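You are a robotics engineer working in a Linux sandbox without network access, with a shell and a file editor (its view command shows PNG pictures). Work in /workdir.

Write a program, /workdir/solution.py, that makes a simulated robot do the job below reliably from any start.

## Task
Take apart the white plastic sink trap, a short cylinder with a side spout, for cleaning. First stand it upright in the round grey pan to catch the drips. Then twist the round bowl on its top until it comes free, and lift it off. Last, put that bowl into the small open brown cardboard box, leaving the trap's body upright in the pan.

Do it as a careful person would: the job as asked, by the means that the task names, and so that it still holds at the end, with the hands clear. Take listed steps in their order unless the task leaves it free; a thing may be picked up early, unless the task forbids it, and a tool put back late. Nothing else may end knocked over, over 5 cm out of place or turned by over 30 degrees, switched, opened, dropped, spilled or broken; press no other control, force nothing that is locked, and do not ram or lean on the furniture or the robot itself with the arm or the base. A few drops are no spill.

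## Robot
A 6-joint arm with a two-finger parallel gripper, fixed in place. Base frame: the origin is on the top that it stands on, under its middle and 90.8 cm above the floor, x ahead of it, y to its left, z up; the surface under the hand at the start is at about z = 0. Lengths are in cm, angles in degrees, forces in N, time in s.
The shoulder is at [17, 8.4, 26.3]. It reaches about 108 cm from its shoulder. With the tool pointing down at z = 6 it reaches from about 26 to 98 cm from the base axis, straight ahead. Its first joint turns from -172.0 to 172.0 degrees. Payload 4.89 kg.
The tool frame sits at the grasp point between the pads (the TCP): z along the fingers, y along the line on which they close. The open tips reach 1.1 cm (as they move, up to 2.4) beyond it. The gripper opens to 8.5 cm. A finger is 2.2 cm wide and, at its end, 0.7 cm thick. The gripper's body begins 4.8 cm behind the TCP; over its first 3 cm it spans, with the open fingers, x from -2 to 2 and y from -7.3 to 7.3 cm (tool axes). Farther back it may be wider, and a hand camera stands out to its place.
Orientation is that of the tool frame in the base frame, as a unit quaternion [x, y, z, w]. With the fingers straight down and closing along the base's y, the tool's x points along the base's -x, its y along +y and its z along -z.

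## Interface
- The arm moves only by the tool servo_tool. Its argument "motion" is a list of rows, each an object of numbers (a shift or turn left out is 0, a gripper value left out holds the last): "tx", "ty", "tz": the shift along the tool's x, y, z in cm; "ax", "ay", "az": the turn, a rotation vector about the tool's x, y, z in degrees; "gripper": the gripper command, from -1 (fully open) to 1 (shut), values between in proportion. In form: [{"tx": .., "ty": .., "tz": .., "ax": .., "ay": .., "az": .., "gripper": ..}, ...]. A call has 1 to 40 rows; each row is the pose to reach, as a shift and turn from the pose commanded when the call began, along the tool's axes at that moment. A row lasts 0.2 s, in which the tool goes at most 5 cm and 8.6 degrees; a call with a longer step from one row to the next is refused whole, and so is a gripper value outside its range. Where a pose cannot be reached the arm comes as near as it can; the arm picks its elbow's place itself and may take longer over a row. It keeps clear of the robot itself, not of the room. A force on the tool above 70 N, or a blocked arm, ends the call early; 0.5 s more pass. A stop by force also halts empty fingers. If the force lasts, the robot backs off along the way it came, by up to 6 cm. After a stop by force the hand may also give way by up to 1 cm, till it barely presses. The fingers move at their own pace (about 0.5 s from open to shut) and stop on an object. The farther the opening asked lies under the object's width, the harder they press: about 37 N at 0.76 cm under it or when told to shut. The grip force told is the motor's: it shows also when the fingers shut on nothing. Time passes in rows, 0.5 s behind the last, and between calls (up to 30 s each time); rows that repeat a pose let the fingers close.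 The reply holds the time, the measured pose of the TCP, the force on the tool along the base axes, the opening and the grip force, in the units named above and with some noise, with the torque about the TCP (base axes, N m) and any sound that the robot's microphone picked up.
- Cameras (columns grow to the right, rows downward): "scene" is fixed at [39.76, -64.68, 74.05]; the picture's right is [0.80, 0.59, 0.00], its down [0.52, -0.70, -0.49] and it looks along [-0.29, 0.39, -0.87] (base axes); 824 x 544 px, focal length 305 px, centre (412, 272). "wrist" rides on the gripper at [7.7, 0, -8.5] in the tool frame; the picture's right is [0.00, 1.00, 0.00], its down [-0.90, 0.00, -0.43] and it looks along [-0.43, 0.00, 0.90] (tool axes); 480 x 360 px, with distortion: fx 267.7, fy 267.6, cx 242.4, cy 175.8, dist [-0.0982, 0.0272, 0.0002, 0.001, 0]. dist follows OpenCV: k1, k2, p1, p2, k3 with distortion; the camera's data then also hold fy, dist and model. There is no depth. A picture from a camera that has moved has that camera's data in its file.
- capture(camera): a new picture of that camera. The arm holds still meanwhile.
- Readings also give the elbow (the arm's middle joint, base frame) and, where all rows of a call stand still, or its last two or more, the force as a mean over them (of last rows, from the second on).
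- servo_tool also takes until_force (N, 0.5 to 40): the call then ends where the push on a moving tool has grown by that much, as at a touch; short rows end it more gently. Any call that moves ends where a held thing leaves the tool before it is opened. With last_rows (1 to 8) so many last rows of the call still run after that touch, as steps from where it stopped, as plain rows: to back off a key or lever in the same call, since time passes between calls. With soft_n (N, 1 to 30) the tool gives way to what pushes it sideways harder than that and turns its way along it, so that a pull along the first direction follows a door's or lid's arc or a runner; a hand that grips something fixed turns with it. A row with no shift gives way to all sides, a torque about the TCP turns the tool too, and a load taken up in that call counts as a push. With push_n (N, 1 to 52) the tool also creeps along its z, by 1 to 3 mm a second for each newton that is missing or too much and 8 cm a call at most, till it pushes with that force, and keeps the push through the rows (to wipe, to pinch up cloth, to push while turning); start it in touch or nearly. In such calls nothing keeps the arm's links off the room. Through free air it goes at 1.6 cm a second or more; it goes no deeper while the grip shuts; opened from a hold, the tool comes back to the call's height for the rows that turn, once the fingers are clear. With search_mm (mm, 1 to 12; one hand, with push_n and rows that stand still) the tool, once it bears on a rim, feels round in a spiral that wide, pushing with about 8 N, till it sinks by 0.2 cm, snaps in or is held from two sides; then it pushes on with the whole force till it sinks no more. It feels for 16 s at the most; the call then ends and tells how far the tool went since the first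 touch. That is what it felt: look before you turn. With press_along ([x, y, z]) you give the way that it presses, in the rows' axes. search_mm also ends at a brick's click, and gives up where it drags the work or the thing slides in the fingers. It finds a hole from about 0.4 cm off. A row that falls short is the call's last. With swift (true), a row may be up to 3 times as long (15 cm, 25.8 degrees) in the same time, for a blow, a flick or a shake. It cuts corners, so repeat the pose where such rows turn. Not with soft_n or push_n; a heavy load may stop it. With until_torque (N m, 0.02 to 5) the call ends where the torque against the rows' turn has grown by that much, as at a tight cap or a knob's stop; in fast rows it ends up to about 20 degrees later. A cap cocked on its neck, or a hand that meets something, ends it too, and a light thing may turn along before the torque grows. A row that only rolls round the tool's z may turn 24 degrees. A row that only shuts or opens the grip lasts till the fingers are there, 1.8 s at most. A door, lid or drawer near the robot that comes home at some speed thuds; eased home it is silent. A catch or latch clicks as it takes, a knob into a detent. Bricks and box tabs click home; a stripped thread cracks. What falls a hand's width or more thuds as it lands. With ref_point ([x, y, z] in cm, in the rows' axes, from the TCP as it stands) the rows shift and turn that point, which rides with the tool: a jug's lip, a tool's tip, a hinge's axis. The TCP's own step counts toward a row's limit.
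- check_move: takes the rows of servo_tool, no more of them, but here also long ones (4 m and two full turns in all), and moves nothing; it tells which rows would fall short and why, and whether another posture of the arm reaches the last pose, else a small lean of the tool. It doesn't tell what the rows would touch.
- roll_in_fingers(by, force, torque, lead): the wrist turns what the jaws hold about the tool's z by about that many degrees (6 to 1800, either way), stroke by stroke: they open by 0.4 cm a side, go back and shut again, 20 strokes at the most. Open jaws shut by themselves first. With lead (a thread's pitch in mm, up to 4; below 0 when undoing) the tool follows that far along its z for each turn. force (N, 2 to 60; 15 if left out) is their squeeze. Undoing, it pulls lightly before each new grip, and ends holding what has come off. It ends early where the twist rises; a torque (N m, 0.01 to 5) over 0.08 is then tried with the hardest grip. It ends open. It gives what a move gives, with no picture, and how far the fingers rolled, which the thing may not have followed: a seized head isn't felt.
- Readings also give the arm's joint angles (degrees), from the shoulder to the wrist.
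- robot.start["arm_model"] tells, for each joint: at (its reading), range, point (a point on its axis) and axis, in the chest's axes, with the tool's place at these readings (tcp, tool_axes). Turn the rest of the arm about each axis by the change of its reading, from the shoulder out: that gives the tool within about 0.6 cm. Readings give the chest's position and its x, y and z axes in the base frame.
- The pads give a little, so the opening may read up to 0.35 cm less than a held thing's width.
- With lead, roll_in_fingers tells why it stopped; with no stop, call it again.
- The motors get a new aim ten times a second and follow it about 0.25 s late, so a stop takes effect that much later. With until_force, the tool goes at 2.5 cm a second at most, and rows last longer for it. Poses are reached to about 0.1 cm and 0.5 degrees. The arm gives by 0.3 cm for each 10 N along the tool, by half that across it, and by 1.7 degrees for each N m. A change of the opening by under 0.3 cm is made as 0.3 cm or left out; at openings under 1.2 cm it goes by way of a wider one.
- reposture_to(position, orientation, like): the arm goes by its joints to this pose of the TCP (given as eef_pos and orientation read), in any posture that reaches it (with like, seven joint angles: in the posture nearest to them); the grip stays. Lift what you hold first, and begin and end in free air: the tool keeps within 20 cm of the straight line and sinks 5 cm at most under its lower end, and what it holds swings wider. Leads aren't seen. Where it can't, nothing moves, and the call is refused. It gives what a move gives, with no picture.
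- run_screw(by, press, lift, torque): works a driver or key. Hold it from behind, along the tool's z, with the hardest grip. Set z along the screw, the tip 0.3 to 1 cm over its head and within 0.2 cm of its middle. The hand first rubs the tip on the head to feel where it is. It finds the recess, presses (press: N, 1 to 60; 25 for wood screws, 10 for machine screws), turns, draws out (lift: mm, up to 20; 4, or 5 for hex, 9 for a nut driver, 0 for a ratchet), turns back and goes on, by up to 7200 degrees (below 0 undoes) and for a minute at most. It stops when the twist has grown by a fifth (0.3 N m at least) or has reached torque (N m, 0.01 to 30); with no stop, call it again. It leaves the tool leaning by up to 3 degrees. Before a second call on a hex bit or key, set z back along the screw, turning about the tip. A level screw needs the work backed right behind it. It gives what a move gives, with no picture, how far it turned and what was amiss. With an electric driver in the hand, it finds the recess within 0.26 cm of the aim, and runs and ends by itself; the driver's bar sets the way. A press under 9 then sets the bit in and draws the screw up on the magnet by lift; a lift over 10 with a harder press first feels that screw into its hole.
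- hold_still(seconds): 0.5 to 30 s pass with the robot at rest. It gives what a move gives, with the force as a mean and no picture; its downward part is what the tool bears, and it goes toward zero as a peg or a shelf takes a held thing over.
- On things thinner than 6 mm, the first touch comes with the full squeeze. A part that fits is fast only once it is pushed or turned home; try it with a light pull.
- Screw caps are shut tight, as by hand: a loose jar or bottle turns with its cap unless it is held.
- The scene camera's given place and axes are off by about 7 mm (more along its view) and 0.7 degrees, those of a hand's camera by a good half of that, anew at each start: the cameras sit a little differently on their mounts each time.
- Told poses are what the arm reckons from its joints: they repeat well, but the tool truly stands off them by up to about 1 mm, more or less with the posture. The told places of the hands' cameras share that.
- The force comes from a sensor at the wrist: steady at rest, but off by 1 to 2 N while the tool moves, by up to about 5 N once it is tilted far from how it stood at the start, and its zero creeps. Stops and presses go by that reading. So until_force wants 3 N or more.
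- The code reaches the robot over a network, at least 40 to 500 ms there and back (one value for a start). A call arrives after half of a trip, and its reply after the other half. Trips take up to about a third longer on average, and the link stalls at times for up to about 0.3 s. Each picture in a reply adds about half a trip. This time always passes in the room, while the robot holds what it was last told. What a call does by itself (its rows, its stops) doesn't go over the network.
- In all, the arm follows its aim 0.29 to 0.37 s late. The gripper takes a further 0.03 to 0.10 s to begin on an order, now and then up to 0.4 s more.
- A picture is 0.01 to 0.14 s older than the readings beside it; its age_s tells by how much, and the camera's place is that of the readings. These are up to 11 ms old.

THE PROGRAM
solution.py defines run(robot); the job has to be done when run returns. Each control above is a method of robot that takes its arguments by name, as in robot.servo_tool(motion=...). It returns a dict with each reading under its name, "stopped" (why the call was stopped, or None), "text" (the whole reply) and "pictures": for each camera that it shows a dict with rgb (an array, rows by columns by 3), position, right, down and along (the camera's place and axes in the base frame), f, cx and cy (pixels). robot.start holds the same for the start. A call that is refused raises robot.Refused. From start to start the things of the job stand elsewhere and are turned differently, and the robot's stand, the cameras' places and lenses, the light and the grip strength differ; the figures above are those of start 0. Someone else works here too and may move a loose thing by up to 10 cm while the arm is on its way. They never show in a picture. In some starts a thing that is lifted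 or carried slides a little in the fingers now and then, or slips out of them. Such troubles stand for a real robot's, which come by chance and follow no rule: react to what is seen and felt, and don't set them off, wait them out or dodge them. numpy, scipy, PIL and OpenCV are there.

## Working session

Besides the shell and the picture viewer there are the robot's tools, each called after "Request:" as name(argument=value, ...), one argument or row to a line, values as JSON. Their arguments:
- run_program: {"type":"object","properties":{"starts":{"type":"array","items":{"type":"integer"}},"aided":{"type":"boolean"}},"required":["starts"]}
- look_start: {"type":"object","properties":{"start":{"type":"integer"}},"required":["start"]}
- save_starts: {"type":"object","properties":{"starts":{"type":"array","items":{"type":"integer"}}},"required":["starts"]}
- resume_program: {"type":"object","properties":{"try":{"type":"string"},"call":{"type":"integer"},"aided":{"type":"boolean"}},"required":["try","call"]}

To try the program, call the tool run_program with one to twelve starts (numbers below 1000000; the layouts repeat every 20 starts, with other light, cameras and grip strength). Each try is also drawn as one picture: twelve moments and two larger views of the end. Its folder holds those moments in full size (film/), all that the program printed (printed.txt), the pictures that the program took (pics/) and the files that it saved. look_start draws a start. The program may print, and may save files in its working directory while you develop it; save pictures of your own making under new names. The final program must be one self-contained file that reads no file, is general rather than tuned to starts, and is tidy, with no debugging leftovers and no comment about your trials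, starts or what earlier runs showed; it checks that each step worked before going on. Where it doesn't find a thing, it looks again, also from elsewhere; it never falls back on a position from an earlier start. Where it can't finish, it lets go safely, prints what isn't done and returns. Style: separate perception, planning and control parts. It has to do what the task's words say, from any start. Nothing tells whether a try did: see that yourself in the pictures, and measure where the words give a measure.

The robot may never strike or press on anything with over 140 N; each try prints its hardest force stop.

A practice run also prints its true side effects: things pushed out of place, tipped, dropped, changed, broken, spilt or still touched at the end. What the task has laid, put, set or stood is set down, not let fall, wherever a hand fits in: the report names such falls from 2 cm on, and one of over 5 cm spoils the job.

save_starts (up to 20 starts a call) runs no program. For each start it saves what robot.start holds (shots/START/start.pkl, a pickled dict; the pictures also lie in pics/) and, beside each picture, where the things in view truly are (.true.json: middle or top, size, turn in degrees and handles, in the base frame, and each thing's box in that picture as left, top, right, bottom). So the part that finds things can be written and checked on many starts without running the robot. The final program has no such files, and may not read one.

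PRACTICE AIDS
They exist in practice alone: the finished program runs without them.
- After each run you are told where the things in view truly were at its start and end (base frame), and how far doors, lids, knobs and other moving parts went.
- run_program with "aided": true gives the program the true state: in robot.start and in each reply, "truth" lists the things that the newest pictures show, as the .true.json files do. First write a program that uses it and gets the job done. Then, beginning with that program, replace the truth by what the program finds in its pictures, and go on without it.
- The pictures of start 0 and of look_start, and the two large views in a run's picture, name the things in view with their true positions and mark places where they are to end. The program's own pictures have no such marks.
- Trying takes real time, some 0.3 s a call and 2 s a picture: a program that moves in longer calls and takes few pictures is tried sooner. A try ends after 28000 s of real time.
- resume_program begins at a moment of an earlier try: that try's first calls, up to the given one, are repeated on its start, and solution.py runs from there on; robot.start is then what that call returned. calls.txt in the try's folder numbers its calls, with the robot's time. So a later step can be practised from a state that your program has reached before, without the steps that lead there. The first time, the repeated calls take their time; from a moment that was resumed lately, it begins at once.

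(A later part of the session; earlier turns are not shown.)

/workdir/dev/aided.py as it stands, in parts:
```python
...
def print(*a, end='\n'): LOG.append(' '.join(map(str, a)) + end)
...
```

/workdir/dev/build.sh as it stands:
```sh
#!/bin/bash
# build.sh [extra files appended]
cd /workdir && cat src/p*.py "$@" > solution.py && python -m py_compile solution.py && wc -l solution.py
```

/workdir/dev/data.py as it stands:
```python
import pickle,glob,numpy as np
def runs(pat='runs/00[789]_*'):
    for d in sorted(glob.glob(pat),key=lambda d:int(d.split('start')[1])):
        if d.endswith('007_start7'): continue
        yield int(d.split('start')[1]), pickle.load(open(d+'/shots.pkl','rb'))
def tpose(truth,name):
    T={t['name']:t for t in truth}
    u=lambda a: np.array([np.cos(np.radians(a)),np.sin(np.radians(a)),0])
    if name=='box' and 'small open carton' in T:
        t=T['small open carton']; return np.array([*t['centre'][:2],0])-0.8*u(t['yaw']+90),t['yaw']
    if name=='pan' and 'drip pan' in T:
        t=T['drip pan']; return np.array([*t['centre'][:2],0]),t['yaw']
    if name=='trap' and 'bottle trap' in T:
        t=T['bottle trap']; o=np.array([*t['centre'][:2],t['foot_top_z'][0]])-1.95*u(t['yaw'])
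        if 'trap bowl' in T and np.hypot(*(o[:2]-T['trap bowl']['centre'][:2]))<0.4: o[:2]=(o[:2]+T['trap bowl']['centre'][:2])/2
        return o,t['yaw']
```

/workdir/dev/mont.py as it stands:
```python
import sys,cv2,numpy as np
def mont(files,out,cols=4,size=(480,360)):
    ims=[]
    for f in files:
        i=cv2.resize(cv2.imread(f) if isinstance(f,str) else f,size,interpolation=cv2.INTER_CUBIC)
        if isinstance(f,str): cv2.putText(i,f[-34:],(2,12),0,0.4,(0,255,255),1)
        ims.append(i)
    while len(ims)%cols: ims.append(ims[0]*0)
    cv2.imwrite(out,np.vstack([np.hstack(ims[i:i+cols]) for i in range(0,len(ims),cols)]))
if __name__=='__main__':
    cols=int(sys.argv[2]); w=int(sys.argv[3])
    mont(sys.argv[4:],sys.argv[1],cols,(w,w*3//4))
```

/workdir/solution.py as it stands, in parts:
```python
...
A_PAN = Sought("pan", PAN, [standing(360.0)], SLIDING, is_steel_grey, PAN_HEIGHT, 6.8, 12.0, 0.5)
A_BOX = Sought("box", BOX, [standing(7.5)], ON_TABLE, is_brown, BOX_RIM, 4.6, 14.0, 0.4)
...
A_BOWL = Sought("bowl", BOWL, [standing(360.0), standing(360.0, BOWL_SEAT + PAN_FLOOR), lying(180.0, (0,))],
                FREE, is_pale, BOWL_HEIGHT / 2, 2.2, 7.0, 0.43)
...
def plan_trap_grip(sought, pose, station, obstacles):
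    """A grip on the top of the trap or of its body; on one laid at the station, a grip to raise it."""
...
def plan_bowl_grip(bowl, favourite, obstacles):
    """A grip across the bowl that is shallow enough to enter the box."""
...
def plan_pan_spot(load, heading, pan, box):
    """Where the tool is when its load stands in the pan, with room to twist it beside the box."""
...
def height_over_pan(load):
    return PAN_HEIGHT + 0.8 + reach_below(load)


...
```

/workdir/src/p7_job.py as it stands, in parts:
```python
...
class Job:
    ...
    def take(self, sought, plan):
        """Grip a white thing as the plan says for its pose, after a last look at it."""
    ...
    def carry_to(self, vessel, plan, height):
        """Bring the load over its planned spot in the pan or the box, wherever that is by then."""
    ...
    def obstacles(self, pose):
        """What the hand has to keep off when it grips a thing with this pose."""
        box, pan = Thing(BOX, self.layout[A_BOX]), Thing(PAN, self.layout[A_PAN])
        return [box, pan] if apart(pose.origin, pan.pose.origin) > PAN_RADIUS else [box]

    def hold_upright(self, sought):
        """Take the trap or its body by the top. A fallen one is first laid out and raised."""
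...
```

```bash
cd /workdir; cat src/p6*.py src/p7*.py
```

```text
# ======================================================================================
# Control
# ======================================================================================

ROW_SHIFT, ROW_TURN = 4.0, 7.5   # the longest step of a row
ARM_STIFFNESS = 19.0             # N a centimetre along the tool
LIGHT_PUSH = 14.0                # keeps the body still under a loosened bowl
LOOSE_TORQUE = 0.2               # a loosened bowl turns with less than this
WEDGED_OPENING = 7.2             # wider jaws have lost their hold on the bowl's flats
FREEING_TURN = 500.0             # from loosened to well off the thread
HARD_STROKES = 4                 # after so many, a bowl that is still tight is left alone
TRIES = 6


class Mishap(Exception):
    """A step went wrong in a way that a new look and another try may mend."""


class Stuck(Exception):
    """The job cannot be carried on."""


class Arm:
    """Moves the tool, and keeps track of what it holds."""

    def __init__(self, robot):
        self.robot = robot
        self.reading = robot.start
        self.load = None
        self.source = None       # the aim at which the load was taken
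        self.load_width = 0.0

    @property
    def pose(self):
        return Pose(np.array(self.reading["eef_pos"], float),
                    Rotation.from_quat(self.reading["orientation"]).as_matrix())

    @property
    def aim(self):
        """The present aim, with the heading counted as the wrist is wound."""
        heading, lean, _ = Rotation.from_matrix(self.pose.axes @ FINGERS_DOWN).as_euler("ZYX", degrees=True)
        joints = self.reading["joint angles"]
        winding = joints[0] - joints[-1]
        return Aim(self.pose.origin, winding + wrap(heading - winding), -lean)

    @property
    def opening(self):
        return self.reading["grip_width"]

    def send(self, rows, **options):
        """Run the rows. Tells whether the call was stopped."""
        self.reading = self.robot.servo_tool(motion=rows, **options)
        if self.load is not None and self.opening < self.load_width - 1.5:
            self.load = None
            raise Mishap("the load slipped out of the fingers")
        return bool(self.reading["stopped"])

    def glide(self, aim, step=ROW_SHIFT, **options):
        """Go straight to the aim. Tells whether the arm was stopped on the way."""
        for _ in range(8):
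            start, here = self.aim, self.pose
            turn = np.hypot(aim.heading - start.heading, aim.lean - start.lean)
            count = int(np.ceil(max(np.linalg.norm(aim.point - start.point) / step, turn / ROW_TURN, 1)))
            rows = []
            for k in range(min(count, 40 if turn < 150.0 else 20)):
                goal = here.relative(start.blended(aim, (k + 1) / count).pose)
                numbers = np.r_[goal.origin, Rotation.from_matrix(goal.axes).as_rotvec(degrees=True)]
                rows.append(dict(zip(("tx", "ty", "tz", "ax", "ay", "az"), numbers.tolist())))
            if self.send(rows, **options):
                return True
            if len(rows) == count:
                break
        return False

    def move(self, aim, step=ROW_SHIFT, within=0.15):
        """Go straight to the aim through free air, and make sure of getting there."""
        for _ in range(3):
            if self.glide(aim, step):
                raise Mishap("the arm was stopped on its way")
            if np.linalg.norm(self.pose.origin - aim.point) < within:
                return
        if np.linalg.norm(self.pose.origin - aim.point) > max(within, 0.5):
            raise Mishap("a place is out of the arm's reach")

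    def rise(self, height):
        if self.pose.origin[2] < height - 0.3:
            self.move(self.aim.at(height), step=2.5 if self.load is None else 1.2, within=0.5)

    def travel(self, aim, height=None, within=0.15):
        """Go to the aim, crossing at a height that clears the things on the table."""
        height = height or travel_height(self.load)
        self.rise(height)
        if aim.point[2] < height - 0.5:
            self.move(aim.at(height), within=0.5)
        self.move(aim, within=within)

    def set_opening(self, width):
        self.send([{"gripper": float(np.clip(1.0 - 2.0 * width / FULL_OPENING, -1.0, 1.0))}])

    def grip(self, aim, shape, pose, width):
        """Feel the way in from where the hand hovers, and shut it on a thing of that width."""
        if self.glide(aim, step=1.5, until_force=6):
            raise Mishap("the fingers met something on their way in")
        self.set_opening(0.0)
        if abs(self.opening - width) > 0.6:
            raise Mishap("the fingers did not close on the thing")
        self.load, self.load_width = Thing(shape, self.pose.relative(pose)), self.opening
        self.source = self.aim

    def lower(self, aim, force):
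        """Go down until the load bears on something, which has to be at about the aim's height."""
        touched = self.glide(aim.at(aim.point[2] - 1.0), step=0.5, until_force=force)
        if not touched or self.pose.origin[2] > aim.point[2] + 3.6:
            raise Mishap("the load did not come to rest where it should")

    def let_go(self, room=FULL_OPENING):
        """Open the jaws by that much, draw the hand back along its fingers and open it wide."""
        self.load = None
        self.set_opening(self.opening + room)
        if self.pose.origin[2] < travel_height(None):
            self.move(self.aim.backed(APPROACH), step=2.0, within=1.0)
        if self.opening < FULL_OPENING - 0.3:
            self.rise(travel_height(None))
            self.set_opening(FULL_OPENING)

    def put_back(self):
        self.travel(self.source.at(travel_height(self.load)))
        self.lower(self.source, 4)
        self.let_go()

    def roll_left(self):
        """How far the wrist can still turn anticlockwise."""
        return swing(self.pose.origin) + ROLL_RANGE - self.aim.heading

    def twist(self, angle, rows, push):
        """Turn anticlockwise while pressing down. Gives the torque that holds against it."""
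        if self.send([{"az": -angle * (k + 1) / rows} for k in range(rows)], push_n=push):
            raise Mishap("the twist was stopped")
        return -self.reading["ft_torque"][2]

    def loosen(self, push):
        """Twist in small steps under a hard push. Tells whether the thread has surely given.

        The first steps turn the whole trap, until its spout meets the pan's wall. If the twist
        stays hard after that, the pan is about to turn along, and the push is raised.
        """
        self.twist(0.0, 8, push)
        easy_steps = 0
        for step in range(10):
            torque = self.twist(12.0, 3, push)
            easy_steps = easy_steps + 1 if torque < LOOSE_TORQUE else 0
            if easy_steps == 2 or self.opening > WEDGED_OPENING:
                break
            if step >= 3 and torque > 1.5 * LOOSE_TORQUE:
                push = min(push + 6.0, HARDEST_PUSH)
        return easy_steps == 2

    def unscrew(self, angle):
        """Turn a loosened bowl by up to that angle. Gives the angle, or None if it is still tight."""
        angle = min(angle, self.roll_left())
        steps = int(np.ceil(angle / 85.0))
        self.twist(0.0, 3, LIGHT_PUSH)
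        for _ in range(steps):
            if self.twist(angle / steps, 6, LIGHT_PUSH) > LOOSE_TORQUE:
                return None
        return angle

    def stop_pressing(self):
        if self.reading["force"][2] > 3.0:
            self.send([{"tz": -self.reading["force"][2] / ARM_STIFFNESS}])


class Lookout:
    """Takes the pictures in which things are found, and moves the hand's camera for them."""

    def __init__(self, robot, arm, layout):
        self.robot, self.arm, self.layout = robot, arm, layout
        self.region = EVERYWHERE

    def wrist_view(self):
        picture = self.robot.capture(camera="wrist")["pictures"]["wrist"]
        return View(picture, self.layout.mount, hand_cover(self.arm.pose, self.arm.opening, self.arm.load))

    def scene_view(self):
        return View(self.robot.capture(camera="scene")["pictures"]["scene"], np.zeros(6))

    def inspect(self, sought, place):
        """Look at a place from three sides. Tells whether the thing is there."""
        views, matches = [], []
        target = at_height(place, sought.heart)
        wound_by = self.arm.aim.heading - swing(target)
        for turn in (80.0, 0.0, -80.0) if wound_by > 0 else (-80.0, 0.0, 80.0):
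            self.arm.travel(viewpoint(target, turn, self.arm.load), within=8.0)
            views.append(self.wrist_view())
            matches += search(sought, views[-1], at_height(target, 0.0), 14.0)
            best = max(matches, key=lambda match: match.score, default=None)
            if best is None and len(views) == 2:
                return False
            if best is not None and best.score > sought.trust:
                target = sought.heart_at(best.pose)
        return self.layout.enter(sought, views, [match.pose for match in distinct(matches, 5, 1.5, 12.0)])

    def leads(self, sought, places):
        """Places worth a close look: the given ones, then what wider and wider looks turn up."""
        yield from places
        yield from likely_places(sought, self.scene_view(), self.region)
        for aim in overviews(self.region):
            self.arm.travel(aim, within=8.0)
            yield from likely_places(sought, self.wrist_view(), self.region)
            yield from likely_places(sought, self.scene_view(), self.region)

    def locate(self, sought, *places):
        tried = []
        for place in self.leads(sought, places):
            if sum(apart(place, other) < 6.0 for other in tried) < 2:
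                if self.inspect(sought, place):
                    return self.layout[sought]
                tried.append(place)
        raise Stuck(f"the {sought.name} is nowhere to be seen")

    def locate_beside(self, sought, neighbour):
        """Find a thing anew, if possible in the pictures just taken of its neighbour."""
        if self.layout.enter(sought, self.layout.sightings[neighbour.name].views, [self.layout[sought]]):
            return self.layout[sought]
        return self.locate(sought, self.layout[sought].origin)

    def last_look(self, sought, pose):
        """Where the thing is, if that is still near the pose."""
        match = find_again(sought, pose, self.wrist_view())
        return match.pose if match.score > sought.trust + 0.05 else None

    def still_there(self, sought):
        seen = self.last_look(sought, self.layout[sought])
        return seen is not None and apart(seen.origin, self.layout[sought].origin) < 0.5

    def sees_body(self, place):
        """Whether one picture from here shows the trap's body standing at that place in the pan."""
        matches = search(A_BODY, self.wrist_view(), at_height(place, PAN_FLOOR), 3.0)
        return any(score > A_BODY.trust and pose.tilt < UPRIGHT and apart(pose.origin, place) < 3.0
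                   for score, pose in matches)


# ======================================================================================
# The job
# ======================================================================================

class Job:
    """The steps of the job. Each one checks its result, and can be tried again after a mishap."""

    def __init__(self, robot):
        self.robot = robot
        self.arm = Arm(robot)
        self.layout = Layout()
        self.lookout = Lookout(robot, self.arm, self.layout)
        self.expected = {}       # poses of the white things, until a hand has been at them
        self.station = None      # where a fallen trap is raised
        self.body = None         # where the body stands, once the bowl is lifted off it
        self.tight = True
        self.hard_strokes = 0
        self.turn_left = FREEING_TURN

    # ---- Picking up and setting down ----

    def find(self, sought):
        """Look for a white thing, first of all under the hand."""
        place = self.arm.pose.origin
        if sought is not A_BOWL:
            return self.lookout.locate(sought, place)
        if self.body is not None:
            return self.lookout.locate(A_BOWL._replace(body=self.body), place)
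        if not self.is_in_pan(A_TRAP, place):
            self.stand_in_pan(A_TRAP)
        return seated_bowl(self.layout[A_TRAP].origin)

    def take(self, sought, plan):
        """Grip a white thing as the plan says for its pose, after a last look at it."""
        arm = self.arm
        pose = self.expected.pop(sought.name, None)
        for _ in range(3):
            if pose is None:
                pose = self.find(sought)
            arm.travel(plan(pose).backed(APPROACH))
            if pose.tilt < UPRIGHT:
                pose = self.lookout.last_look(sought, pose)
            if pose is not None:
                grip = plan(pose)
                if np.linalg.norm(grip.backed(APPROACH).point - arm.pose.origin) > 0.3:
                    arm.move(grip.backed(APPROACH))
                arm.grip(grip, sought.shape, pose, 2 * (NECK_RADIUS if sought is A_BODY else BOWL_RADIUS))
                return pose
        raise Mishap(f"the {sought.name} is not where it was seen")

    def carry_to(self, vessel, plan, height):
        """Bring the load over its planned spot in the pan or the box, wherever that is by then."""
        arm, layout = self.arm, self.layout
        seen_twice = False
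        for _ in range(4):
            before = layout[vessel]
            spot = plan(before)
            arm.travel(spot.at(height), carry_height(arm.aim, spot.at(height), arm.load, layout[A_BOX]))
            if seen_twice or self.lookout.still_there(vessel):
                return spot
            seen_twice = apart(self.lookout.locate(vessel, before.origin).origin, before.origin) < 0.5
        raise Mishap(f"the {vessel.name} does not stay in one place")

    def obstacles(self, pose):
        """What the hand has to keep off when it grips a thing with this pose."""
        box, pan = Thing(BOX, self.layout[A_BOX]), Thing(PAN, self.layout[A_PAN])
        return [box, pan] if apart(pose.origin, pan.pose.origin) > PAN_RADIUS else [box]

    def hold_upright(self, sought):
        """Take the trap or its body by the top. A fallen one is first laid out and raised."""
        arm = self.arm
        for _ in range(4):
            if arm.load is None:
                self.take(sought, lambda pose: plan_trap_grip(sought, pose, self.station, self.obstacles(pose)))
            if abs(slant(arm.load)) < UPRIGHT:
                return
            spot = plan_station_spot(arm.load, self.station)
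            arm.travel(spot.at(spot.point[2] + 3.0), TURNING_HEIGHT)
            arm.lower(spot, force=4)
            arm.let_go()
        raise Mishap(f"the {sought.name} does not stay upright")

    def stand_in_pan(self, sought):
        arm, layout = self.arm, self.layout
        self.hold_upright(sought)
        spot = self.carry_to(A_PAN, lambda pan: plan_pan_spot(arm.load, arm.source.heading, pan, layout[A_BOX]),
                             height_over_pan(arm.load))
        arm.lower(spot, force=4)
        arm.let_go()
        if not self.is_in_pan(sought, spot.point):
            raise Mishap(f"the {sought.name} is not upright in the pan")

    def take_bowl(self):
        bowl = self.take(A_BOWL, lambda pose: plan_bowl_grip(pose, self.layout[A_BOX].yaw, self.obstacles(pose)))
        if self.body is None:
            self.body = bowl.origin
        self.arm.rise(travel_height(self.arm.load))
        return bowl

    def twist_bowl(self):
        """One stroke of the wrist. Pressing the trap down keeps its body from turning along."""
        arm = self.arm

        def plan(bowl):
            point = bowl.out((BOWL_HEIGHT - DEEP_GRIP) * UP)
            grips = [Aim(point, heading, 0.0) for heading in flat_headings(self.layout[A_TRAP])]
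            return roomiest(grips, swing(point) - ROLL_RANGE, [])

        self.take(A_BOWL, plan)
        try:
            if self.tight:
                push = hard_push(arm.reading["finger_force"], self.hard_strokes)
                self.hard_strokes += 1
                self.tight = not arm.loosen(push)
            if not self.tight:
                turned = arm.unscrew(self.turn_left)
                self.tight = turned is None
                self.turn_left -= turned or 0.0
        finally:
            arm.stop_pressing()
            self.expected[A_BOWL.name] = seated_bowl(arm.pose.origin)
            arm.let_go()

    # ---- Checks ----

    def is_in_pan(self, sought, place):
        pose = self.expected[sought.name] = self.lookout.locate(sought, place)
        return stands_in(self.lookout.locate_beside(A_PAN, sought), pose)

    def is_in_box(self):
        pose = self.expected[A_BOWL.name] = self.find(A_BOWL)
        return lies_in(self.layout[A_BOX], pose)

    # ---- Steps ----

    def survey(self):
        view = View(self.robot.start["pictures"]["scene"], np.zeros(6))
        poses = [self.lookout.locate(sought, *likely_places(sought, view, EVERYWHERE))
                 for sought in (A_BOX, A_PAN, A_TRAP)]
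        self.lookout.region = region_around([pose.origin for pose in poses], 20.0)
        self.expected[A_TRAP.name] = self.layout[A_TRAP]
        self.station = plan_station(self.layout[A_TRAP], self.layout[A_PAN])

    def stand_trap(self):
        self.stand_in_pan(A_TRAP)
        self.expected[A_BOWL.name] = seated_bowl(self.layout[A_TRAP].origin)

    def free_bowl(self):
        if self.arm.load is not None:
            self.arm.put_back()
        while self.turn_left > 1.0:
            if self.tight and self.hard_strokes >= HARD_STROKES:
                raise Stuck("the bowl does not come loose")
            self.twist_bowl()
        bowl = self.take_bowl()
        was_seated = bowl.tilt < UPRIGHT and bowl.origin[2] > BOWL_SEAT - 1.0
        if was_seated and not self.lookout.sees_body(bowl.origin):
            self.body, self.turn_left = None, 300.0
            raise Mishap("the body came up with the bowl")

    def box_bowl(self):
        arm = self.arm
        if arm.load is None:
            if self.is_in_box():
                return
            self.take_bowl()
        spot = self.carry_to(A_BOX, lambda box: plan_box_spot(arm.load, box), travel_height(arm.load))
        arm.lower(spot, force=3)
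        left = arm.pose.carrying(arm.load.pose)
        arm.let_go(room=0.7)
        arm.rise(22.0)
        if self.lookout.last_look(A_BOWL, left) is None and not self.is_in_box():
            raise Mishap("the bowl is not in the box")

    def leave_body(self):
        if self.arm.load is not None or not self.is_in_pan(A_BODY, self.body):
            self.stand_in_pan(A_BODY)

    # ---- When something goes wrong ----

    def persist(self, step):
        """Run a step until it works. A load that twice cannot be set down is put back first."""
        for attempt in range(TRIES):
            try:
                if attempt and self.arm.load is None:
                    self.arm.let_go()
                elif attempt and attempt % 2 == 0:
                    self.arm.put_back()
                return step()
            except (Mishap, self.robot.Refused) as mishap:
                print(f"Mishap: {mishap}.")
        raise Stuck("too many mishaps")

    def give_up(self):
        """Set down whatever is held, and take the hand out of the way."""
        for action in ([self.arm.put_back] if self.arm.load is not None else []) + [self.arm.let_go]:
            try:
                action()
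            except (Mishap, self.robot.Refused) as mishap:
                print(f"Mishap while letting go: {mishap}.")


def run(robot):
    job = Job(robot)
    steps = [("find the trap, the pan and the box", job.survey),
             ("stand the trap in the pan", job.stand_trap),
             ("twist the bowl free and lift it off", job.free_bowl),
             ("put the bowl in the box", job.box_bowl),
             ("make sure that the body is upright in the pan", job.leave_body)]
    for i, (_, step) in enumerate(steps):
        try:
            job.persist(step)
        except Stuck as reason:
            job.give_up()
            print(f"Stopped: {reason}. Not done: {'; '.join(name for name, _ in steps[i:])}.")
            return
    print("Done: the bowl is in the box, and the body stands upright in the pan.")
```

```bash
cd /workdir; dev/build.sh; python -m pyflakes solution.py 2>&1 | head; awk 'length > 110 {print FILENAME": "FNR": "length}' solution.py; python - <<'E'
import ast,re
src=open('solution.py').read()
t=ast.parse(src)
names=set()
for n in ast.walk(t):
    if isinstance(n,(ast.FunctionDef,ast.ClassDef)): names.add(n.name)
for n in t.body:
    if isinstance(n,ast.Assign):
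        for x in ast.walk(n):
            if isinstance(x,ast.Name) and isinstance(x.ctx,ast.Store): names.add(x.id)
for n in sorted(names):
    if len(re.findall(r'\b'+n+r'\b',src))<2: print('unused',n)
E
cat dev/trace.py; cat dev/ends.py; ls runs
```

```text
1261 solution.py
python3.13: No module named pyflakes
solution.py: 1118: 112
solution.py: 1130: 112
solution.py: 1138: 113
unused __getitem__


# ---- development tracer ----
import functools as _ft
_LOG = []
_ARM = []
def _fmt(x):
    if isinstance(x, Sought): return x.name
    if isinstance(x, Match): return f"M{x.score:.2f}@{_fmt(x.pose)}"
    if isinstance(x, Pose): return f"({x.origin[0]:.2f},{x.origin[1]:.2f},{x.origin[2]:.2f} y{x.yaw:.0f} t{x.tilt:.0f})"
    if isinstance(x, Aim): return f"A({x.point[0]:.2f},{x.point[1]:.2f},{x.point[2]:.2f} h{x.heading:.0f} l{x.lean:.0f})"
    if isinstance(x, (float, np.floating)): return f"{x:.2f}"
    if isinstance(x, np.ndarray): return str(x.round(1).tolist())
    if isinstance(x, (list, tuple)): return '[' + ' '.join(filter(None, map(_fmt, x))) + ']'
    if isinstance(x, (bool, int, str, np.bool_)) or x is None: return str(x)
    return ''
def _state():
    r = _ARM[0].reading
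    return f"{_fmt(_ARM[0].aim)} F{r['force']} Tz{r['ft_torque'][2]} w{r['grip_width']} g{r['finger_force']}"
def _wrap(owner, name, args=True, state=False, extra=None):
    f = owner[name] if isinstance(owner, dict) else getattr(owner, name)
    @_ft.wraps(f)
    def g(*a, **k):
        try: out = f(*a, **k)
        except Exception as e:
            _LOG.append(f"{_ARM[0].reading['time']:.0f} {name} RAISED {e!r} {_state()} {_ARM[0].reading.get('stopped')}"); raise
        _LOG.append(f"{_ARM[0].reading['time']:.0f} {name} {_fmt(a) if args else ''} -> {_fmt(out)} {_state() if state else ''} {extra(*a) if extra else ''}")
        return out
    if isinstance(owner, dict): owner[name] = g
    else: setattr(owner, name, g)
_init = Arm.__init__
def _arm_init(self, robot): _init(self, robot); _ARM[:] = [self]
Arm.__init__ = _arm_init
for _n in ('search', 'find_again'): _wrap(globals(), _n)
for _n in ('grip', 'lower', 'twist', 'stop_pressing', 'put_back'): _wrap(Arm, _n, state=True)
_wrap(Layout, 'enter', args=False, extra=lambda s, so, v, seeds: f"{so.name} {_fmt(s[so]) if so.name in s.sightings else ''} {_fmt([appraise(so, s[so], v)]) if so.name in s.sightings else ''} mount {s.mount.round(2)}")
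for _n in ('survey', 'stand_trap', 'free_bowl', 'box_bowl', 'leave_body'): _wrap(Job, _n, args=False, state=True)
_NPIC = [0]
_wv = Lookout.wrist_view
def _wrist_view(self):
    v = _wv(self); _NPIC[0] += 1; _LOG.append(f"   pic {_NPIC[0]} {_fmt(self.arm.aim)}"); return v
Lookout.wrist_view = _wrist_view
_run = run
def run(robot):
    _LOG.clear(); _NPIC[0] = 0
    try: _run(robot)
    finally: open('log.txt', 'w').write('\n'.join(_LOG) + '\n')
import sys,glob,re; sys.path.insert(0,'/workdir/dev')
from mont import mont
fs=[]
for d in sorted(sum([glob.glob(f'/workdir/runs/{a}*') for a in sys.argv[1:]],[]),key=lambda d:(d.split('_')[0],int(d.split('start')[1]))):
    P=sorted(glob.glob(d+'/pics/*wrist.png')); fs+=[P[-4],P[-2]]
mont(fs,'/tmp/m.png',6,(240,180))
002_start0
003_start0
004_start0
005_start0
006_start0
007_start0
007_start1
007_start7
008_start10
008_start2
008_start3
008_start4
008_start5
008_start6
008_start7
008_start8
008_start9
009_start11
009_start12
009_start13
009_start14
009_start15
009_start16
009_start17
009_start18
009_start19
010_start16
012_start3
013_start13
013_start16
013_start18
013_start19
013_start4
013_start7
014_start100
014_start101
014_start102
014_start105
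014_start106
014_start108
014_start109
014_start110
014_start111
014_start112
014_start114
014_start115
015_start203
015_start204
015_start207
015_start213
015_start216
015_start217
015_start218
015_start219
015_start220
015_start221
015_start222
015_start225
016_start0
016_start1
016_start19
016_start2
016_start4
016_start7
017_start0
017_start1
017_start19
017_start4
018_start0
018_start16
018_start2
018_start5
018_start7
018_start9
019_start1
019_start13
019_start19
019_start3
019_start5
019_start8
020_start8
```

```bash
cd /workdir; python - <<'E'
p='src/p7_job.py'
s=open(p).read()
s=s.replace("""        arm = self.arm
        for _ in range(4):
            if arm.load is None:
                self.take(sought, lambda pose: plan_trap_grip(sought, pose, self.station, self.obstacles(pose)))
""","""        arm = self.arm

        def plan(pose):
            return plan_trap_grip(sought, pose, self.station, self.obstacles(pose))

        for _ in range(4):
            if arm.load is None:
                self.take(sought, plan)
""")
s=s.replace("""        arm, layout = self.arm, self.layout
        self.hold_upright(sought)
        spot = self.carry_to(A_PAN, lambda pan: plan_pan_spot(arm.load, arm.source.heading, pan, layout[A_BOX]),
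                             height_over_pan(arm.load))
""","""        arm = self.arm

        def plan(pan):
            return plan_pan_spot(arm.load, arm.source.heading, pan, self.layout[A_BOX])

        self.hold_upright(sought)
        spot = self.carry_to(A_PAN, plan, height_over_pan(arm.load))
""")
s=s.replace("""        bowl = self.take(A_BOWL, lambda pose: plan_bowl_grip(pose, self.layout[A_BOX].yaw, self.obstacles(pose)))
""","""        along_box = self.layout[A_BOX].yaw
        bowl = self.take(A_BOWL, lambda pose: plan_bowl_grip(pose, along_box, self.obstacles(pose)))
""")
open(p,'w').write(s)
E
dev/build.sh; awk 'length > 110 {print FILENAME": "FNR": "length}' solution.py; tail -5 solution.py
```

```text
1269 solution.py
        except Stuck as reason:
            job.give_up()
            print(f"Stopped: {reason}. Not done: {'; '.join(name for name, _ in steps[i:])}.")
            return
    print("Done: the bowl is in the box, and the body stands upright in the pan.")
```

Request:
run_program(
  starts=[300,301,302,303,304,305,306,307,308,309,310,311],
)

```text
start 300: the program ran to its end; ended at 201 s after 85 calls; force stops 0; side effects: none; picture: runs/021_start300/film.png
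truly, at the start (base frame, cm): bottle trap middle [58.0, -57.9, 3.5], turned -45.0 degrees; drip pan middle [69.3, -41.0, 2.5], turned -45.0 degrees; trap bowl middle [56.6, -56.5, 7.8], turned -45.0 degrees; small open carton middle [53.3, -22.6, 6.6], turned -84.0 degrees; brass nut middle [43.2, -48.8, 0.7], turned -45.0 degrees
truly, at the end (base frame, cm): bottle trap middle [69.8, -39.9, 3.9], turned -25.0 degrees; drip pan middle [69.3, -41.0, 2.5], turned -45.0 degrees; small open carton middle [53.3, -22.6, 6.6], turned -84.0 degrees; brass nut middle [43.2, -48.8, 0.7], turned -45.0 degrees; line laser middle [84.9, -63.6, 5.0], turned 155.0 degrees; snag list middle [33.2, -29.0, 0.0], its own corners [[46.1, -28.8, 0.0], [28.9, -16.8, 0.1], [20.3, -29.1, 0.0], [37.5, -41.1, 0.0]], 100% lying open
truly, parts that move: line laser switch turns from 0 (shut) to 50 (open) degrees: -0 at the start, -0 to -0 on the way, -0 at the end
Done: the bowl is in the box, and the body stands upright in the pan.

start 301: the program ran to its end; ended at 266 s after 103 calls; force stops 0; side effects: none; picture: runs/021_start301/film.png
truly, at the start (base frame, cm): bottle trap middle [58.0, -57.9, 3.5], turned -45.0 degrees; drip pan middle [69.3, -41.0, 2.5], turned -45.0 degrees; trap bowl middle [56.6, -56.5, 7.8], turned -45.0 degrees; small open carton middle [63.1, -26.5, 6.6], turned 139.0 degrees
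truly, at the end (base frame, cm): bottle trap middle [71.0, -41.1, 3.9], turned -76.0 degrees; drip pan middle [69.3, -41.0, 2.5], turned -45.0 degrees; trap bowl middle [64.0, -26.3, 3.6], turned 80.0 degrees; small open carton middle [63.1, -26.5, 6.6], turned 139.0 degrees; hinge plate middle [62.3, -29.2, 0.9], turned 139.0 degrees; hinge plate middle [65.8, -24.0, 0.9], turned 138.0 degrees; line laser switch middle [83.9, -65.7, 10.8], turned to -0.0 degrees (shut 0.0, open 50.0); line laser middle [84.9, -63.6, 5.0], turned 155.0 degrees; brass nut middle [43.2, -48.8, 0.7], turned -45.0 degrees
truly, parts that move: line laser switch turns from 0 (shut) to 50 (open) degrees: -0 at the start, -0 to -0 on the way, -0 at the end
Mishap: the load slipped out of the fingers.
Done: the bowl is in the box, and the body stands upright in the pan.

start 302: the program ran to its end; ended at 189 s after 89 calls; force stops 0; side effects: none; picture: runs/021_start302/film.png
truly, at the start (base frame, cm): bottle trap middle [58.0, -57.9, 3.5], turned -45.0 degrees; drip pan middle [69.3, -41.0, 2.5], turned -45.0 degrees; trap bowl middle [56.6, -56.5, 7.8], turned -45.0 degrees; small open carton middle [44.3, -14.2, 6.6], turned 78.0 degrees; hinge plate middle [41.5, -14.8, 0.9], turned 78.0 degrees; hinge plate middle [47.9, -15.4, 0.9], turned 77.0 degrees
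truly, at the end (base frame, cm): bottle trap middle [69.9, -39.4, 3.9], turned -20.0 degrees; drip pan middle [69.3, -41.0, 2.5], turned -45.0 degrees; trap bowl middle [45.0, -14.9, 3.6], turned 143.0 degrees; small open carton middle [44.3, -14.2, 6.6], turned 78.0 degrees; line laser switch middle [83.9, -65.7, 10.8], turned to -0.0 degrees (shut 0.0, open 50.0); line laser middle [84.9, -63.6, 5.0], turned 155.0 degrees; brass nut middle [43.2, -48.8, 0.7], turned -45.0 degrees; hinge plate middle [47.9, -15.4, 0.9], turned 77.0 degrees; hinge plate middle [41.5, -14.8, 0.9], turned 78.0 degrees; snag list middle [33.2, -29.0, 0.0], its own corners [[46.1, -28.8, 0.0], [28.9, -16.8, 0.1], [20.3, -29.1, 0.0], [37.5, -41.1, 0.0]], 100% lying open
truly, parts that move: hinge adjusting screw turns from 0 (shut) to 360 (open) degrees: -0 at the start, -0 to -0 on the way, -0 at the end; line laser switch turns from 0 (shut) to 50 (open) degrees: -0 at the start, -0 to -0 on the way, -0 at the end
Done: the bowl is in the box, and the body stands upright in the pan.

start 303: the program ran to its end; ended at 216 s after 88 calls; force stops 0; side effects: none; picture: runs/021_start303/film.png
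truly, at the start (base frame, cm): bottle trap middle [58.0, -57.9, 3.5], turned -45.0 degrees; drip pan middle [69.3, -41.0, 2.5], turned -45.0 degrees; trap bowl middle [56.6, -56.5, 7.8], turned -45.0 degrees; small open carton middle [47.9, -10.8, 6.6], turned 136.0 degrees; brass nut middle [43.2, -48.8, 0.7], turned -45.0 degrees
truly, at the end (base frame, cm): bottle trap middle [70.0, -39.5, 3.9], turned -11.0 degrees; drip pan middle [69.3, -41.0, 2.5], turned -45.0 degrees; trap bowl middle [48.8, -10.7, 3.6], turned 162.0 degrees; small open carton middle [47.9, -10.8, 6.6], turned 136.0 degrees; line laser switch middle [83.9, -65.7, 10.8], turned to -0.0 degrees (shut 0.0, open 50.0); line laser middle [84.9, -63.6, 5.0], turned 155.0 degrees; brass nut middle [43.2, -48.8, 0.7], turned -45.0 degrees; snag list middle [33.2, -29.0, 0.0], its own corners [[46.1, -28.8, 0.0], [28.9, -16.8, 0.1], [20.3, -29.1, 0.0], [37.5, -41.1, 0.0]], 100% lying open
truly, parts that move: hinge adjusting screw turns from 0 (shut) to 360 (open) degrees: -0 at the start, -0 to -0 on the way, -0 at the end; line laser switch turns from 0 (shut) to 50 (open) degrees: -0 at the start, -0 to -0 on the way, -0 at the end
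Done: the bowl is in the box, and the body stands upright in the pan.

start 304: the program ran to its end; ended at 213 s after 87 calls; force stops 0; side effects: none; picture: runs/021_start304/film.png
truly, at the start (base frame, cm): bottle trap middle [58.0, -57.9, 3.5], turned -45.0 degrees; drip pan middle [69.3, -41.0, 2.5], turned -45.0 degrees; trap bowl middle [56.6, -56.5, 7.8], turned -45.0 degrees; small open carton middle [52.9, -12.6, 6.6], turned -168.0 degrees; brass nut middle [43.2, -48.8, 0.7], turned -45.0 degrees; snag list middle [33.2, -29.0, 0.0], its own corners [[46.1, -28.8, 0.0], [28.9, -16.8, 0.1], [20.3, -29.1, 0.0], [37.5, -41.1, 0.0]], 100% lying open
truly, at the end (base frame, cm): bottle trap middle [69.7, -40.1, 3.9], turned -23.0 degrees; drip pan middle [69.3, -41.0, 2.5], turned -45.0 degrees; trap bowl middle [53.3, -11.8, 3.6], turned 149.0 degrees; small open carton middle [52.9, -12.6, 6.6], turned -168.0 degrees; line laser switch middle [83.9, -65.7, 10.8], turned to -0.0 degrees (shut 0.0, open 50.0); brass nut middle [43.2, -48.8, 0.7], turned -45.0 degrees; line laser middle [84.9, -63.6, 5.0], turned 155.0 degrees; snag list middle [33.2, -29.0, 0.0], its own corners [[46.1, -28.8, 0.0], [28.9, -16.8, 0.1], [20.3, -29.1, 0.0], [37.5, -41.1, 0.0]], 100% lying open
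truly, parts that move: hinge adjusting screw turns from 0 (shut) to 360 (open) degrees: -0 at the start, -0 to -0 on the way, -0 at the end; line laser switch turns from 0 (shut) to 50 (open) degrees: -0 at the start, -0 to -0 on the way, -0 at the end
Done: the bowl is in the box, and the body stands upright in the pan.

start 305: the program ran to its end; ended at 205 s after 89 calls; force stops 0; side effects: none; picture: runs/021_start305/film.png
truly, at the start (base frame, cm): bottle trap middle [57.9, -57.9, 3.5], turned -45.0 degrees; drip pan middle [69.3, -41.0, 2.5], turned -45.0 degrees; trap bowl middle [56.6, -56.6, 7.8], turned -45.0 degrees; small open carton middle [57.1, -0.8, 6.6], turned 146.0 degrees
truly, at the end (base frame, cm): bottle trap middle [69.8, -39.9, 3.9], turned -34.0 degrees; drip pan middle [69.3, -41.0, 2.5], turned -45.0 degrees; trap bowl middle [58.2, -0.4, 3.6], turned 125.0 degrees; small open carton middle [57.1, -0.8, 6.6], turned 146.0 degrees; line laser switch middle [83.9, -65.8, 10.8], turned to -0.0 degrees (shut 0.0, open 50.0); line laser middle [84.9, -63.6, 5.0], turned 155.0 degrees; brass nut middle [43.1, -48.8, 0.7], turned -45.0 degrees; snag list middle [33.2, -29.0, 0.0], its own corners [[46.1, -28.9, 0.0], [28.9, -16.8, 0.1], [20.3, -29.1, 0.0], [37.5, -41.2, 0.0]], 100% lying open
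truly, parts that move: hinge adjusting screw turns from 0 (shut) to 360 (open) degrees: -0 at the start, -0 to -0 on the way, -0 at the end; line laser switch turns from 0 (shut) to 50 (open) degrees: -0 at the start, -0 to -0 on the way, -0 at the end
Done: the bowl is in the box, and the body stands upright in the pan.

start 306: the program ran to its end; ended at 228 s after 101 calls; force stops 0; side effects: none; picture: runs/021_start306/film.png
truly, at the start (base frame, cm): bottle trap middle [58.0, -57.9, 3.5], turned -45.0 degrees; drip pan middle [69.3, -41.0, 2.5], turned -45.0 degrees; trap bowl middle [56.6, -56.5, 7.8], turned -45.0 degrees; small open carton middle [55.0, -16.5, 6.6], turned 139.0 degrees; hinge plate middle [57.8, -14.0, 0.9], turned 137.0 degrees; hinge plate middle [54.2, -19.2, 0.9], turned 139.0 degrees
truly, at the end (base frame, cm): bottle trap middle [69.7, -39.8, 3.9], turned -21.0 degrees; drip pan middle [69.3, -41.0, 2.5], turned -45.0 degrees; trap bowl middle [56.0, -16.3, 3.6], turned 135.0 degrees; small open carton middle [55.0, -16.5, 6.6], turned 139.0 degrees; line laser switch middle [83.9, -65.7, 10.8], turned to -0.0 degrees (shut 0.0, open 50.0); line laser middle [84.9, -63.6, 5.0], turned 155.0 degrees; brass nut middle [43.2, -48.8, 0.7], turned -45.0 degrees; snag list middle [33.2, -29.0, 0.0], its own corners [[46.1, -28.8, 0.0], [28.9, -16.8, 0.1], [20.3, -29.1, 0.0], [37.5, -41.1, 0.0]], 100% lying open
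truly, parts that move: line laser switch turns from 0 (shut) to 50 (open) degrees: -0 at the start, -0 to -0 on the way, -0 at the end; hinge adjusting screw turns from 0 (shut) to 360 (open) degrees: -0 at the start, -0 to -0 on the way, -0 at the end
Mishap: the load slipped out of the fingers.
Done: the bowl is in the box, and the body stands upright in the pan.

start 307: the program ran to its end; ended at 178 s after 55 calls; force stops 0; side effects: none; picture: runs/021_start307/film.png
truly, at the start (base frame, cm): bottle trap middle [82.0, 0.0, 3.5], turned 0.0 degrees; drip pan middle [78.0, 20.0, 2.5], turned 0.0 degrees; trap bowl middle [80.0, 0.0, 7.8], turned 0.0 degrees; small open carton middle [70.8, 45.5, 6.6], turned 80.0 degrees; snag list middle [44.0, 3.0, 0.0], its own corners [[53.0, 12.2, 0.0], [32.4, 8.6, 0.1], [35.0, -6.2, 0.0], [55.6, -2.6, 0.0]], 100% lying open; brass nut middle [65.0, -4.0, 0.7], turned 0.0 degrees
truly, at the end (base frame, cm): bottle trap middle [82.0, 0.0, 3.5], turned 0.0 degrees; drip pan middle [78.0, 20.0, 2.5], turned 0.0 degrees; trap bowl middle [80.0, 0.0, 7.8], turned 0.0 degrees; small open carton middle [70.8, 45.5, 6.6], turned 80.0 degrees; snag list middle [44.0, 3.0, 0.0], its own corners [[53.0, 12.2, 0.0], [32.4, 8.6, 0.1], [35.0, -6.2, 0.0], [55.6, -2.6, 0.0]], 100% lying open; hinge adjusting screw middle [16.0, 20.1, 3.5], turned to -0.0 degrees (shut 0.0, open 360.0); hinged side panel middle [18.0, 20.0, 1.9], turned 177.0 degrees
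truly, parts that move: line laser switch turns from 0 (shut) to 50 (open) degrees: -0 at the start, -0 to -0 on the way, -0 at the end; hinge adjusting screw turns from 0 (shut) to 360 (open) degrees: -0 at the start, -0 to -0 on the way, -0 at the end
Mishap: a place is out of the arm's reach.
Mishap: a place is out of the arm's reach.
Mishap: a place is out of the arm's reach.
Mishap: a place is out of the arm's reach.
Mishap: a place is out of the arm's reach.
Mishap: a place is out of the arm's reach.
Stopped: too many mishaps. Not done: find the trap, the pan and the box; stand the trap in the pan; twist the bowl free and lift it off; put the bowl in the box; make sure that the body is upright in the pan.

start 308: the program ran to its end; ended at 203 s after 88 calls; force stops 0; side effects: none; picture: runs/021_start308/film.png
truly, at the start (base frame, cm): bottle trap middle [57.9, -57.9, 3.5], turned -45.0 degrees; drip pan middle [69.3, -41.0, 2.5], turned -45.0 degrees; trap bowl middle [56.6, -56.6, 7.8], turned -45.0 degrees; small open carton middle [62.4, -2.6, 6.6], turned -141.0 degrees; hinge plate middle [65.0, -3.8, 0.9], turned -141.0 degrees; hinge plate middle [60.4, 0.6, 0.9], turned -142.0 degrees
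truly, at the end (base frame, cm): bottle trap middle [70.1, -39.2, 3.9], turned -15.0 degrees; drip pan middle [69.3, -41.0, 2.5], turned -45.0 degrees; trap bowl middle [62.4, -1.6, 3.6], turned 155.0 degrees; small open carton middle [62.4, -2.6, 6.6], turned -141.0 degrees; line laser switch middle [83.9, -65.8, 10.8], turned to -0.0 degrees (shut 0.0, open 50.0); brass nut middle [43.1, -48.8, 0.7], turned -45.0 degrees; line laser middle [84.9, -63.6, 5.0], turned 155.0 degrees; snag list middle [33.2, -29.0, 0.0], its own corners [[46.1, -28.9, 0.0], [28.9, -16.8, 0.1], [20.3, -29.1, 0.0], [37.5, -41.2, 0.0]], 100% lying open
truly, parts that move: line laser switch turns from 0 (shut) to 50 (open) degrees: -0 at the start, -0 to -0 on the way, -0 at the end; top wide island unit drawer slides from 0 (shut) to 475 (open) mm: 0 at the start, 0 to 0 on the way, 0 at the end; second wide island unit drawer slides from 0 (shut) to 475 (open) mm: 0 at the start, 0 to 0 on the way, 0 at the end
Done: the bowl is in the box, and the body stands upright in the pan.

start 309: the program ran to its end; ended at 225 s after 89 calls; force stops 0; side effects: none; picture: runs/021_start309/film.png
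truly, at the start (base frame, cm): bottle trap middle [58.0, -57.9, 3.5], turned -45.0 degrees; drip pan middle [69.3, -41.0, 2.5], turned -45.0 degrees; trap bowl middle [56.6, -56.5, 7.8], turned -45.0 degrees; small open carton middle [54.9, 3.9, 6.6], turned 174.0 degrees; hinge plate middle [55.8, 1.2, 0.9], turned 174.0 degrees; hinge plate middle [55.8, 7.6, 0.9], turned 172.0 degrees
truly, at the end (base frame, cm): bottle trap middle [70.3, -39.9, 3.9], turned -26.0 degrees; drip pan middle [69.3, -41.0, 2.5], turned -45.0 degrees; small open carton middle [54.9, 3.9, 6.6], turned 174.0 degrees; line laser switch middle [83.9, -65.7, 10.8], turned to -0.0 degrees (shut 0.0, open 50.0); brass nut middle [43.2, -48.8, 0.7], turned -45.0 degrees; line laser middle [84.9, -63.6, 5.0], turned 155.0 degrees; snag list middle [33.2, -29.0, 0.0], its own corners [[46.1, -28.8, 0.0], [28.9, -16.8, 0.1], [20.3, -29.1, 0.0], [37.5, -41.1, 0.0]], 100% lying open
truly, parts that move: hinge adjusting screw turns from 0 (shut) to 360 (open) degrees: -0 at the start, -0 to -0 on the way, -0 at the end; top wide island unit drawer slides from 0 (shut) to 475 (open) mm: 0 at the start, 0 to 0 on the way, 0 at the end; line laser switch turns from 0 (shut) to 50 (open) degrees: -0 at the start, -0 to -0 on the way, -0 at the end
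Done: the bowl is in the box, and the body stands upright in the pan.

start 310: the program ran to its end; ended at 187 s after 87 calls; force stops 0; side effects: none; picture: runs/021_start310/film.png
truly, at the start (base frame, cm): bottle trap middle [57.9, -57.9, 3.5], turned -45.0 degrees; drip pan middle [69.3, -41.0, 2.5], turned -45.0 degrees; trap bowl middle [56.6, -56.6, 7.8], turned -45.0 degrees; small open carton middle [62.9, -5.5, 6.6], turned -5.0 degrees
truly, at the end (base frame, cm): bottle trap middle [70.2, -39.4, 3.9], turned -14.0 degrees; drip pan middle [69.3, -41.0, 2.5], turned -45.0 degrees; small open carton middle [62.9, -5.5, 6.6], turned -5.0 degrees; line laser switch middle [83.9, -65.8, 10.8], turned to -0.0 degrees (shut 0.0, open 50.0); line laser middle [84.9, -63.6, 5.0], turned 155.0 degrees; brass nut middle [43.1, -48.8, 0.7], turned -45.0 degrees; snag list middle [33.2, -29.0, 0.0], its own corners [[46.1, -28.9, 0.0], [28.9, -16.8, 0.1], [20.3, -29.1, 0.0], [37.5, -41.2, 0.0]], 100% lying open
truly, parts that move: line laser switch turns from 0 (shut) to 50 (open) degrees: -0 at the start, -0 to -0 on the way, -0 at the end
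Done: the bowl is in the box, and the body stands upright in the pan.

start 311: the program ran to its end; ended at 213 s after 87 calls; force stops 0; side effects: none; picture: runs/021_start311/film.png
truly, at the start (base frame, cm): bottle trap middle [57.9, -57.9, 3.5], turned -45.0 degrees; drip pan middle [69.3, -41.0, 2.5], turned -45.0 degrees; trap bowl middle [56.6, -56.6, 7.8], turned -45.0 degrees; small open carton middle [67.1, -15.9, 6.6], turned -3.0 degrees
truly, at the end (base frame, cm): bottle trap middle [70.1, -39.9, 3.9], turned -12.0 degrees; drip pan middle [69.3, -41.0, 2.5], turned -45.0 degrees; trap bowl middle [66.6, -16.7, 3.6], turned 169.0 degrees; small open carton middle [67.1, -15.9, 6.6], turned -3.0 degrees; hinge plate middle [66.5, -19.5, 0.9], turned -4.0 degrees; line laser switch middle [83.9, -65.8, 10.8], turned to -0.0 degrees (shut 0.0, open 50.0); line laser middle [84.9, -63.6, 5.0], turned 155.0 degrees; brass nut middle [43.1, -48.8, 0.7], turned -45.0 degrees; snag list middle [33.2, -29.0, 0.0], its own corners [[46.1, -28.9, 0.0], [28.9, -16.8, 0.1], [20.3, -29.1, 0.0], [37.5, -41.2, 0.0]], 100% lying open
truly, parts that move: line laser switch turns from 0 (shut) to 50 (open) degrees: -0 at the start, -0 to -0 on the way, -0 at the end
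Done: the bowl is in the box, and the body stands upright in the pan.
```

```bash
cd /workdir; cut -c1-260 runs/021_start307/calls.txt | head -70; ls runs/021_start307/pics | head -60; cat dev/replay.py; cat dev/env.py
```

```text
1 14.1 s servo_tool
2 14.6 s capture
3 19.2 s servo_tool
4 19.7 s capture
5 24.7 s servo_tool
6 25.4 s capture
7 31.9 s servo_tool
8 32.5 s capture
9 37.4 s servo_tool
10 38.0 s capture
11 41.9 s servo_tool
12 42.4 s capture
13 50.2 s servo_tool
14 50.8 s capture
15 54.8 s servo_tool
16 55.4 s capture
17 59.3 s servo_tool
18 59.9 s capture
19 63.8 s servo_tool
20 64.4 s capture
21 65.3 s capture
22 73.5 s servo_tool
23 74.2 s capture
24 78.2 s servo_tool
25 78.7 s capture
26 82.7 s servo_tool
27 83.3 s capture
28 91.0 s servo_tool
29 91.7 s capture
30 95.7 s servo_tool
31 96.2 s capture
32 101.5 s servo_tool
33 102.9 s servo_tool
34 104.5 s servo_tool
35 105.9 s servo_tool
36 114.8 s servo_tool
37 116.3 s servo_tool
38 117.7 s servo_tool
39 119.2 s servo_tool
40 130.0 s servo_tool
41 131.4 s servo_tool
42 132.8 s servo_tool
43 134.3 s servo_tool
44 144.5 s servo_tool
45 146.0 s servo_tool
46 147.4 s servo_tool
47 148.8 s servo_tool
48 158.9 s servo_tool
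49 160.4 s servo_tool
50 161.8 s servo_tool
51 163.3 s servo_tool
52 173.6 s servo_tool
53 175.1 s servo_tool
54 176.5 s servo_tool
55 177.9 s servo_tool
000_scene.json
000_scene.png
000_wrist.json
000_wrist.png
003_wrist.json
003_wrist.png
006_wrist.json
006_wrist.png
009_wrist.json
009_wrist.png
012_wrist.json
012_wrist.png
015_wrist.json
015_wrist.png
017_wrist.json
017_wrist.png
021_wrist.json
021_wrist.png
023_wrist.json
023_wrist.png
026_wrist.json
026_wrist.png
029_wrist.json
029_wrist.png
030_scene.json
030_scene.png
033_wrist.json
033_wrist.png
035_wrist.json
035_wrist.png
038_wrist.json
038_wrist.png
041_wrist.json
041_wrist.png
043_wrist.json
043_wrist.png
import sys,glob,re,json; sys.path.insert(0,'/workdir/dev')
exec(open('/workdir/dev/env.py').read())
def shots(d):
    """(line index, picture dict, tool pose, mount, following log lines) for each wrist capture of a run"""
    L=open(d+'/log.txt').read().split('\n'); P=sorted(glob.glob(d+'/pics/*_wrist.png'))[1:]
    caps=[l for l in open(d+'/calls.txt') if 'capture' in l]
    out=[]; mount=np.zeros(6); k=0
    for i,l in enumerate(L):
        m=re.search(r'mount \[(.*?)\]',l)
        if m: mount=np.array(m[1].split(),float)
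        m=re.match(r'\s+pic (\d+) A\((.*?),(.*?),(.*?) h(.*?) l(.*?)\)',l)
        if m:
            x=[float(v) for v in m.groups()[1:]]; tool=Aim(np.array(x[:3]),x[3],x[4]).pose
            cam=tool.out([7.7,0,-8.5])
            while k<len(P):
                j=json.load(open(P[k][:-4]+'.json')); k+=1
                if np.linalg.norm(j['position']-cam)<1.5:
                    out.append(dict(file=P[k-1],meta=j,tool=tool,mount=mount.copy(),next=L[i+1:i+4])); break
    return out
def view_of(s,load=None,width=8.5):
    pic=dict(s['meta'],rgb=cv2.imread(s['file'])[...,::-1])
    return View(pic,s['mount'].copy(),hand_cover(s['tool'],width,load))
def pose_in(text):
    m=re.search(r'\((-?[\d.]+),(-?[\d.]+),(-?[\d.]+) y(-?\d+) t',text); x=[float(v) for v in m.groups()]
    return Pose(np.array(x[:3]),yawed(x[3]))
import sys,glob; sys.path.insert(0,'/workdir/dev')
for f in sorted(glob.glob('/workdir/src/p*.py')): exec(open(f).read())
from data import *
from mont import mont
np.set_printoptions(linewidth=200,suppress=True)
def tool_of(s): return Pose(np.array(s['pos'],float),Rotation.from_quat(s['quat']).as_matrix())
def mkview(s,m,load=None):
    return View(s['pic'],m,hand_cover(tool_of(s),s['width'],load) if s['cam']=='wrist' else ())
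def draw(v,rgb,items,k=1,text=''):
    im=cv2.resize(np.ascontiguousarray(rgb[...,::-1]),None,fx=k,fy=k,interpolation=cv2.INTER_CUBIC)
    cs,_=cv2.findContours((v.open<.5).astype(np.uint8),cv2.RETR_LIST,cv2.CHAIN_APPROX_SIMPLE); cv2.drawContours(im,[c*k for c in cs],-1,(0,0,255),1)
    for sh,p in items:
        for q in v.trace(sh,p)[1]: cv2.circle(im,tuple(np.round((q+.5)*k-.5).astype(int)),1,(0,255,0),-1)
    cv2.putText(im,text,(4,16),0,0.5,(0,255,255),1)
    return im
```

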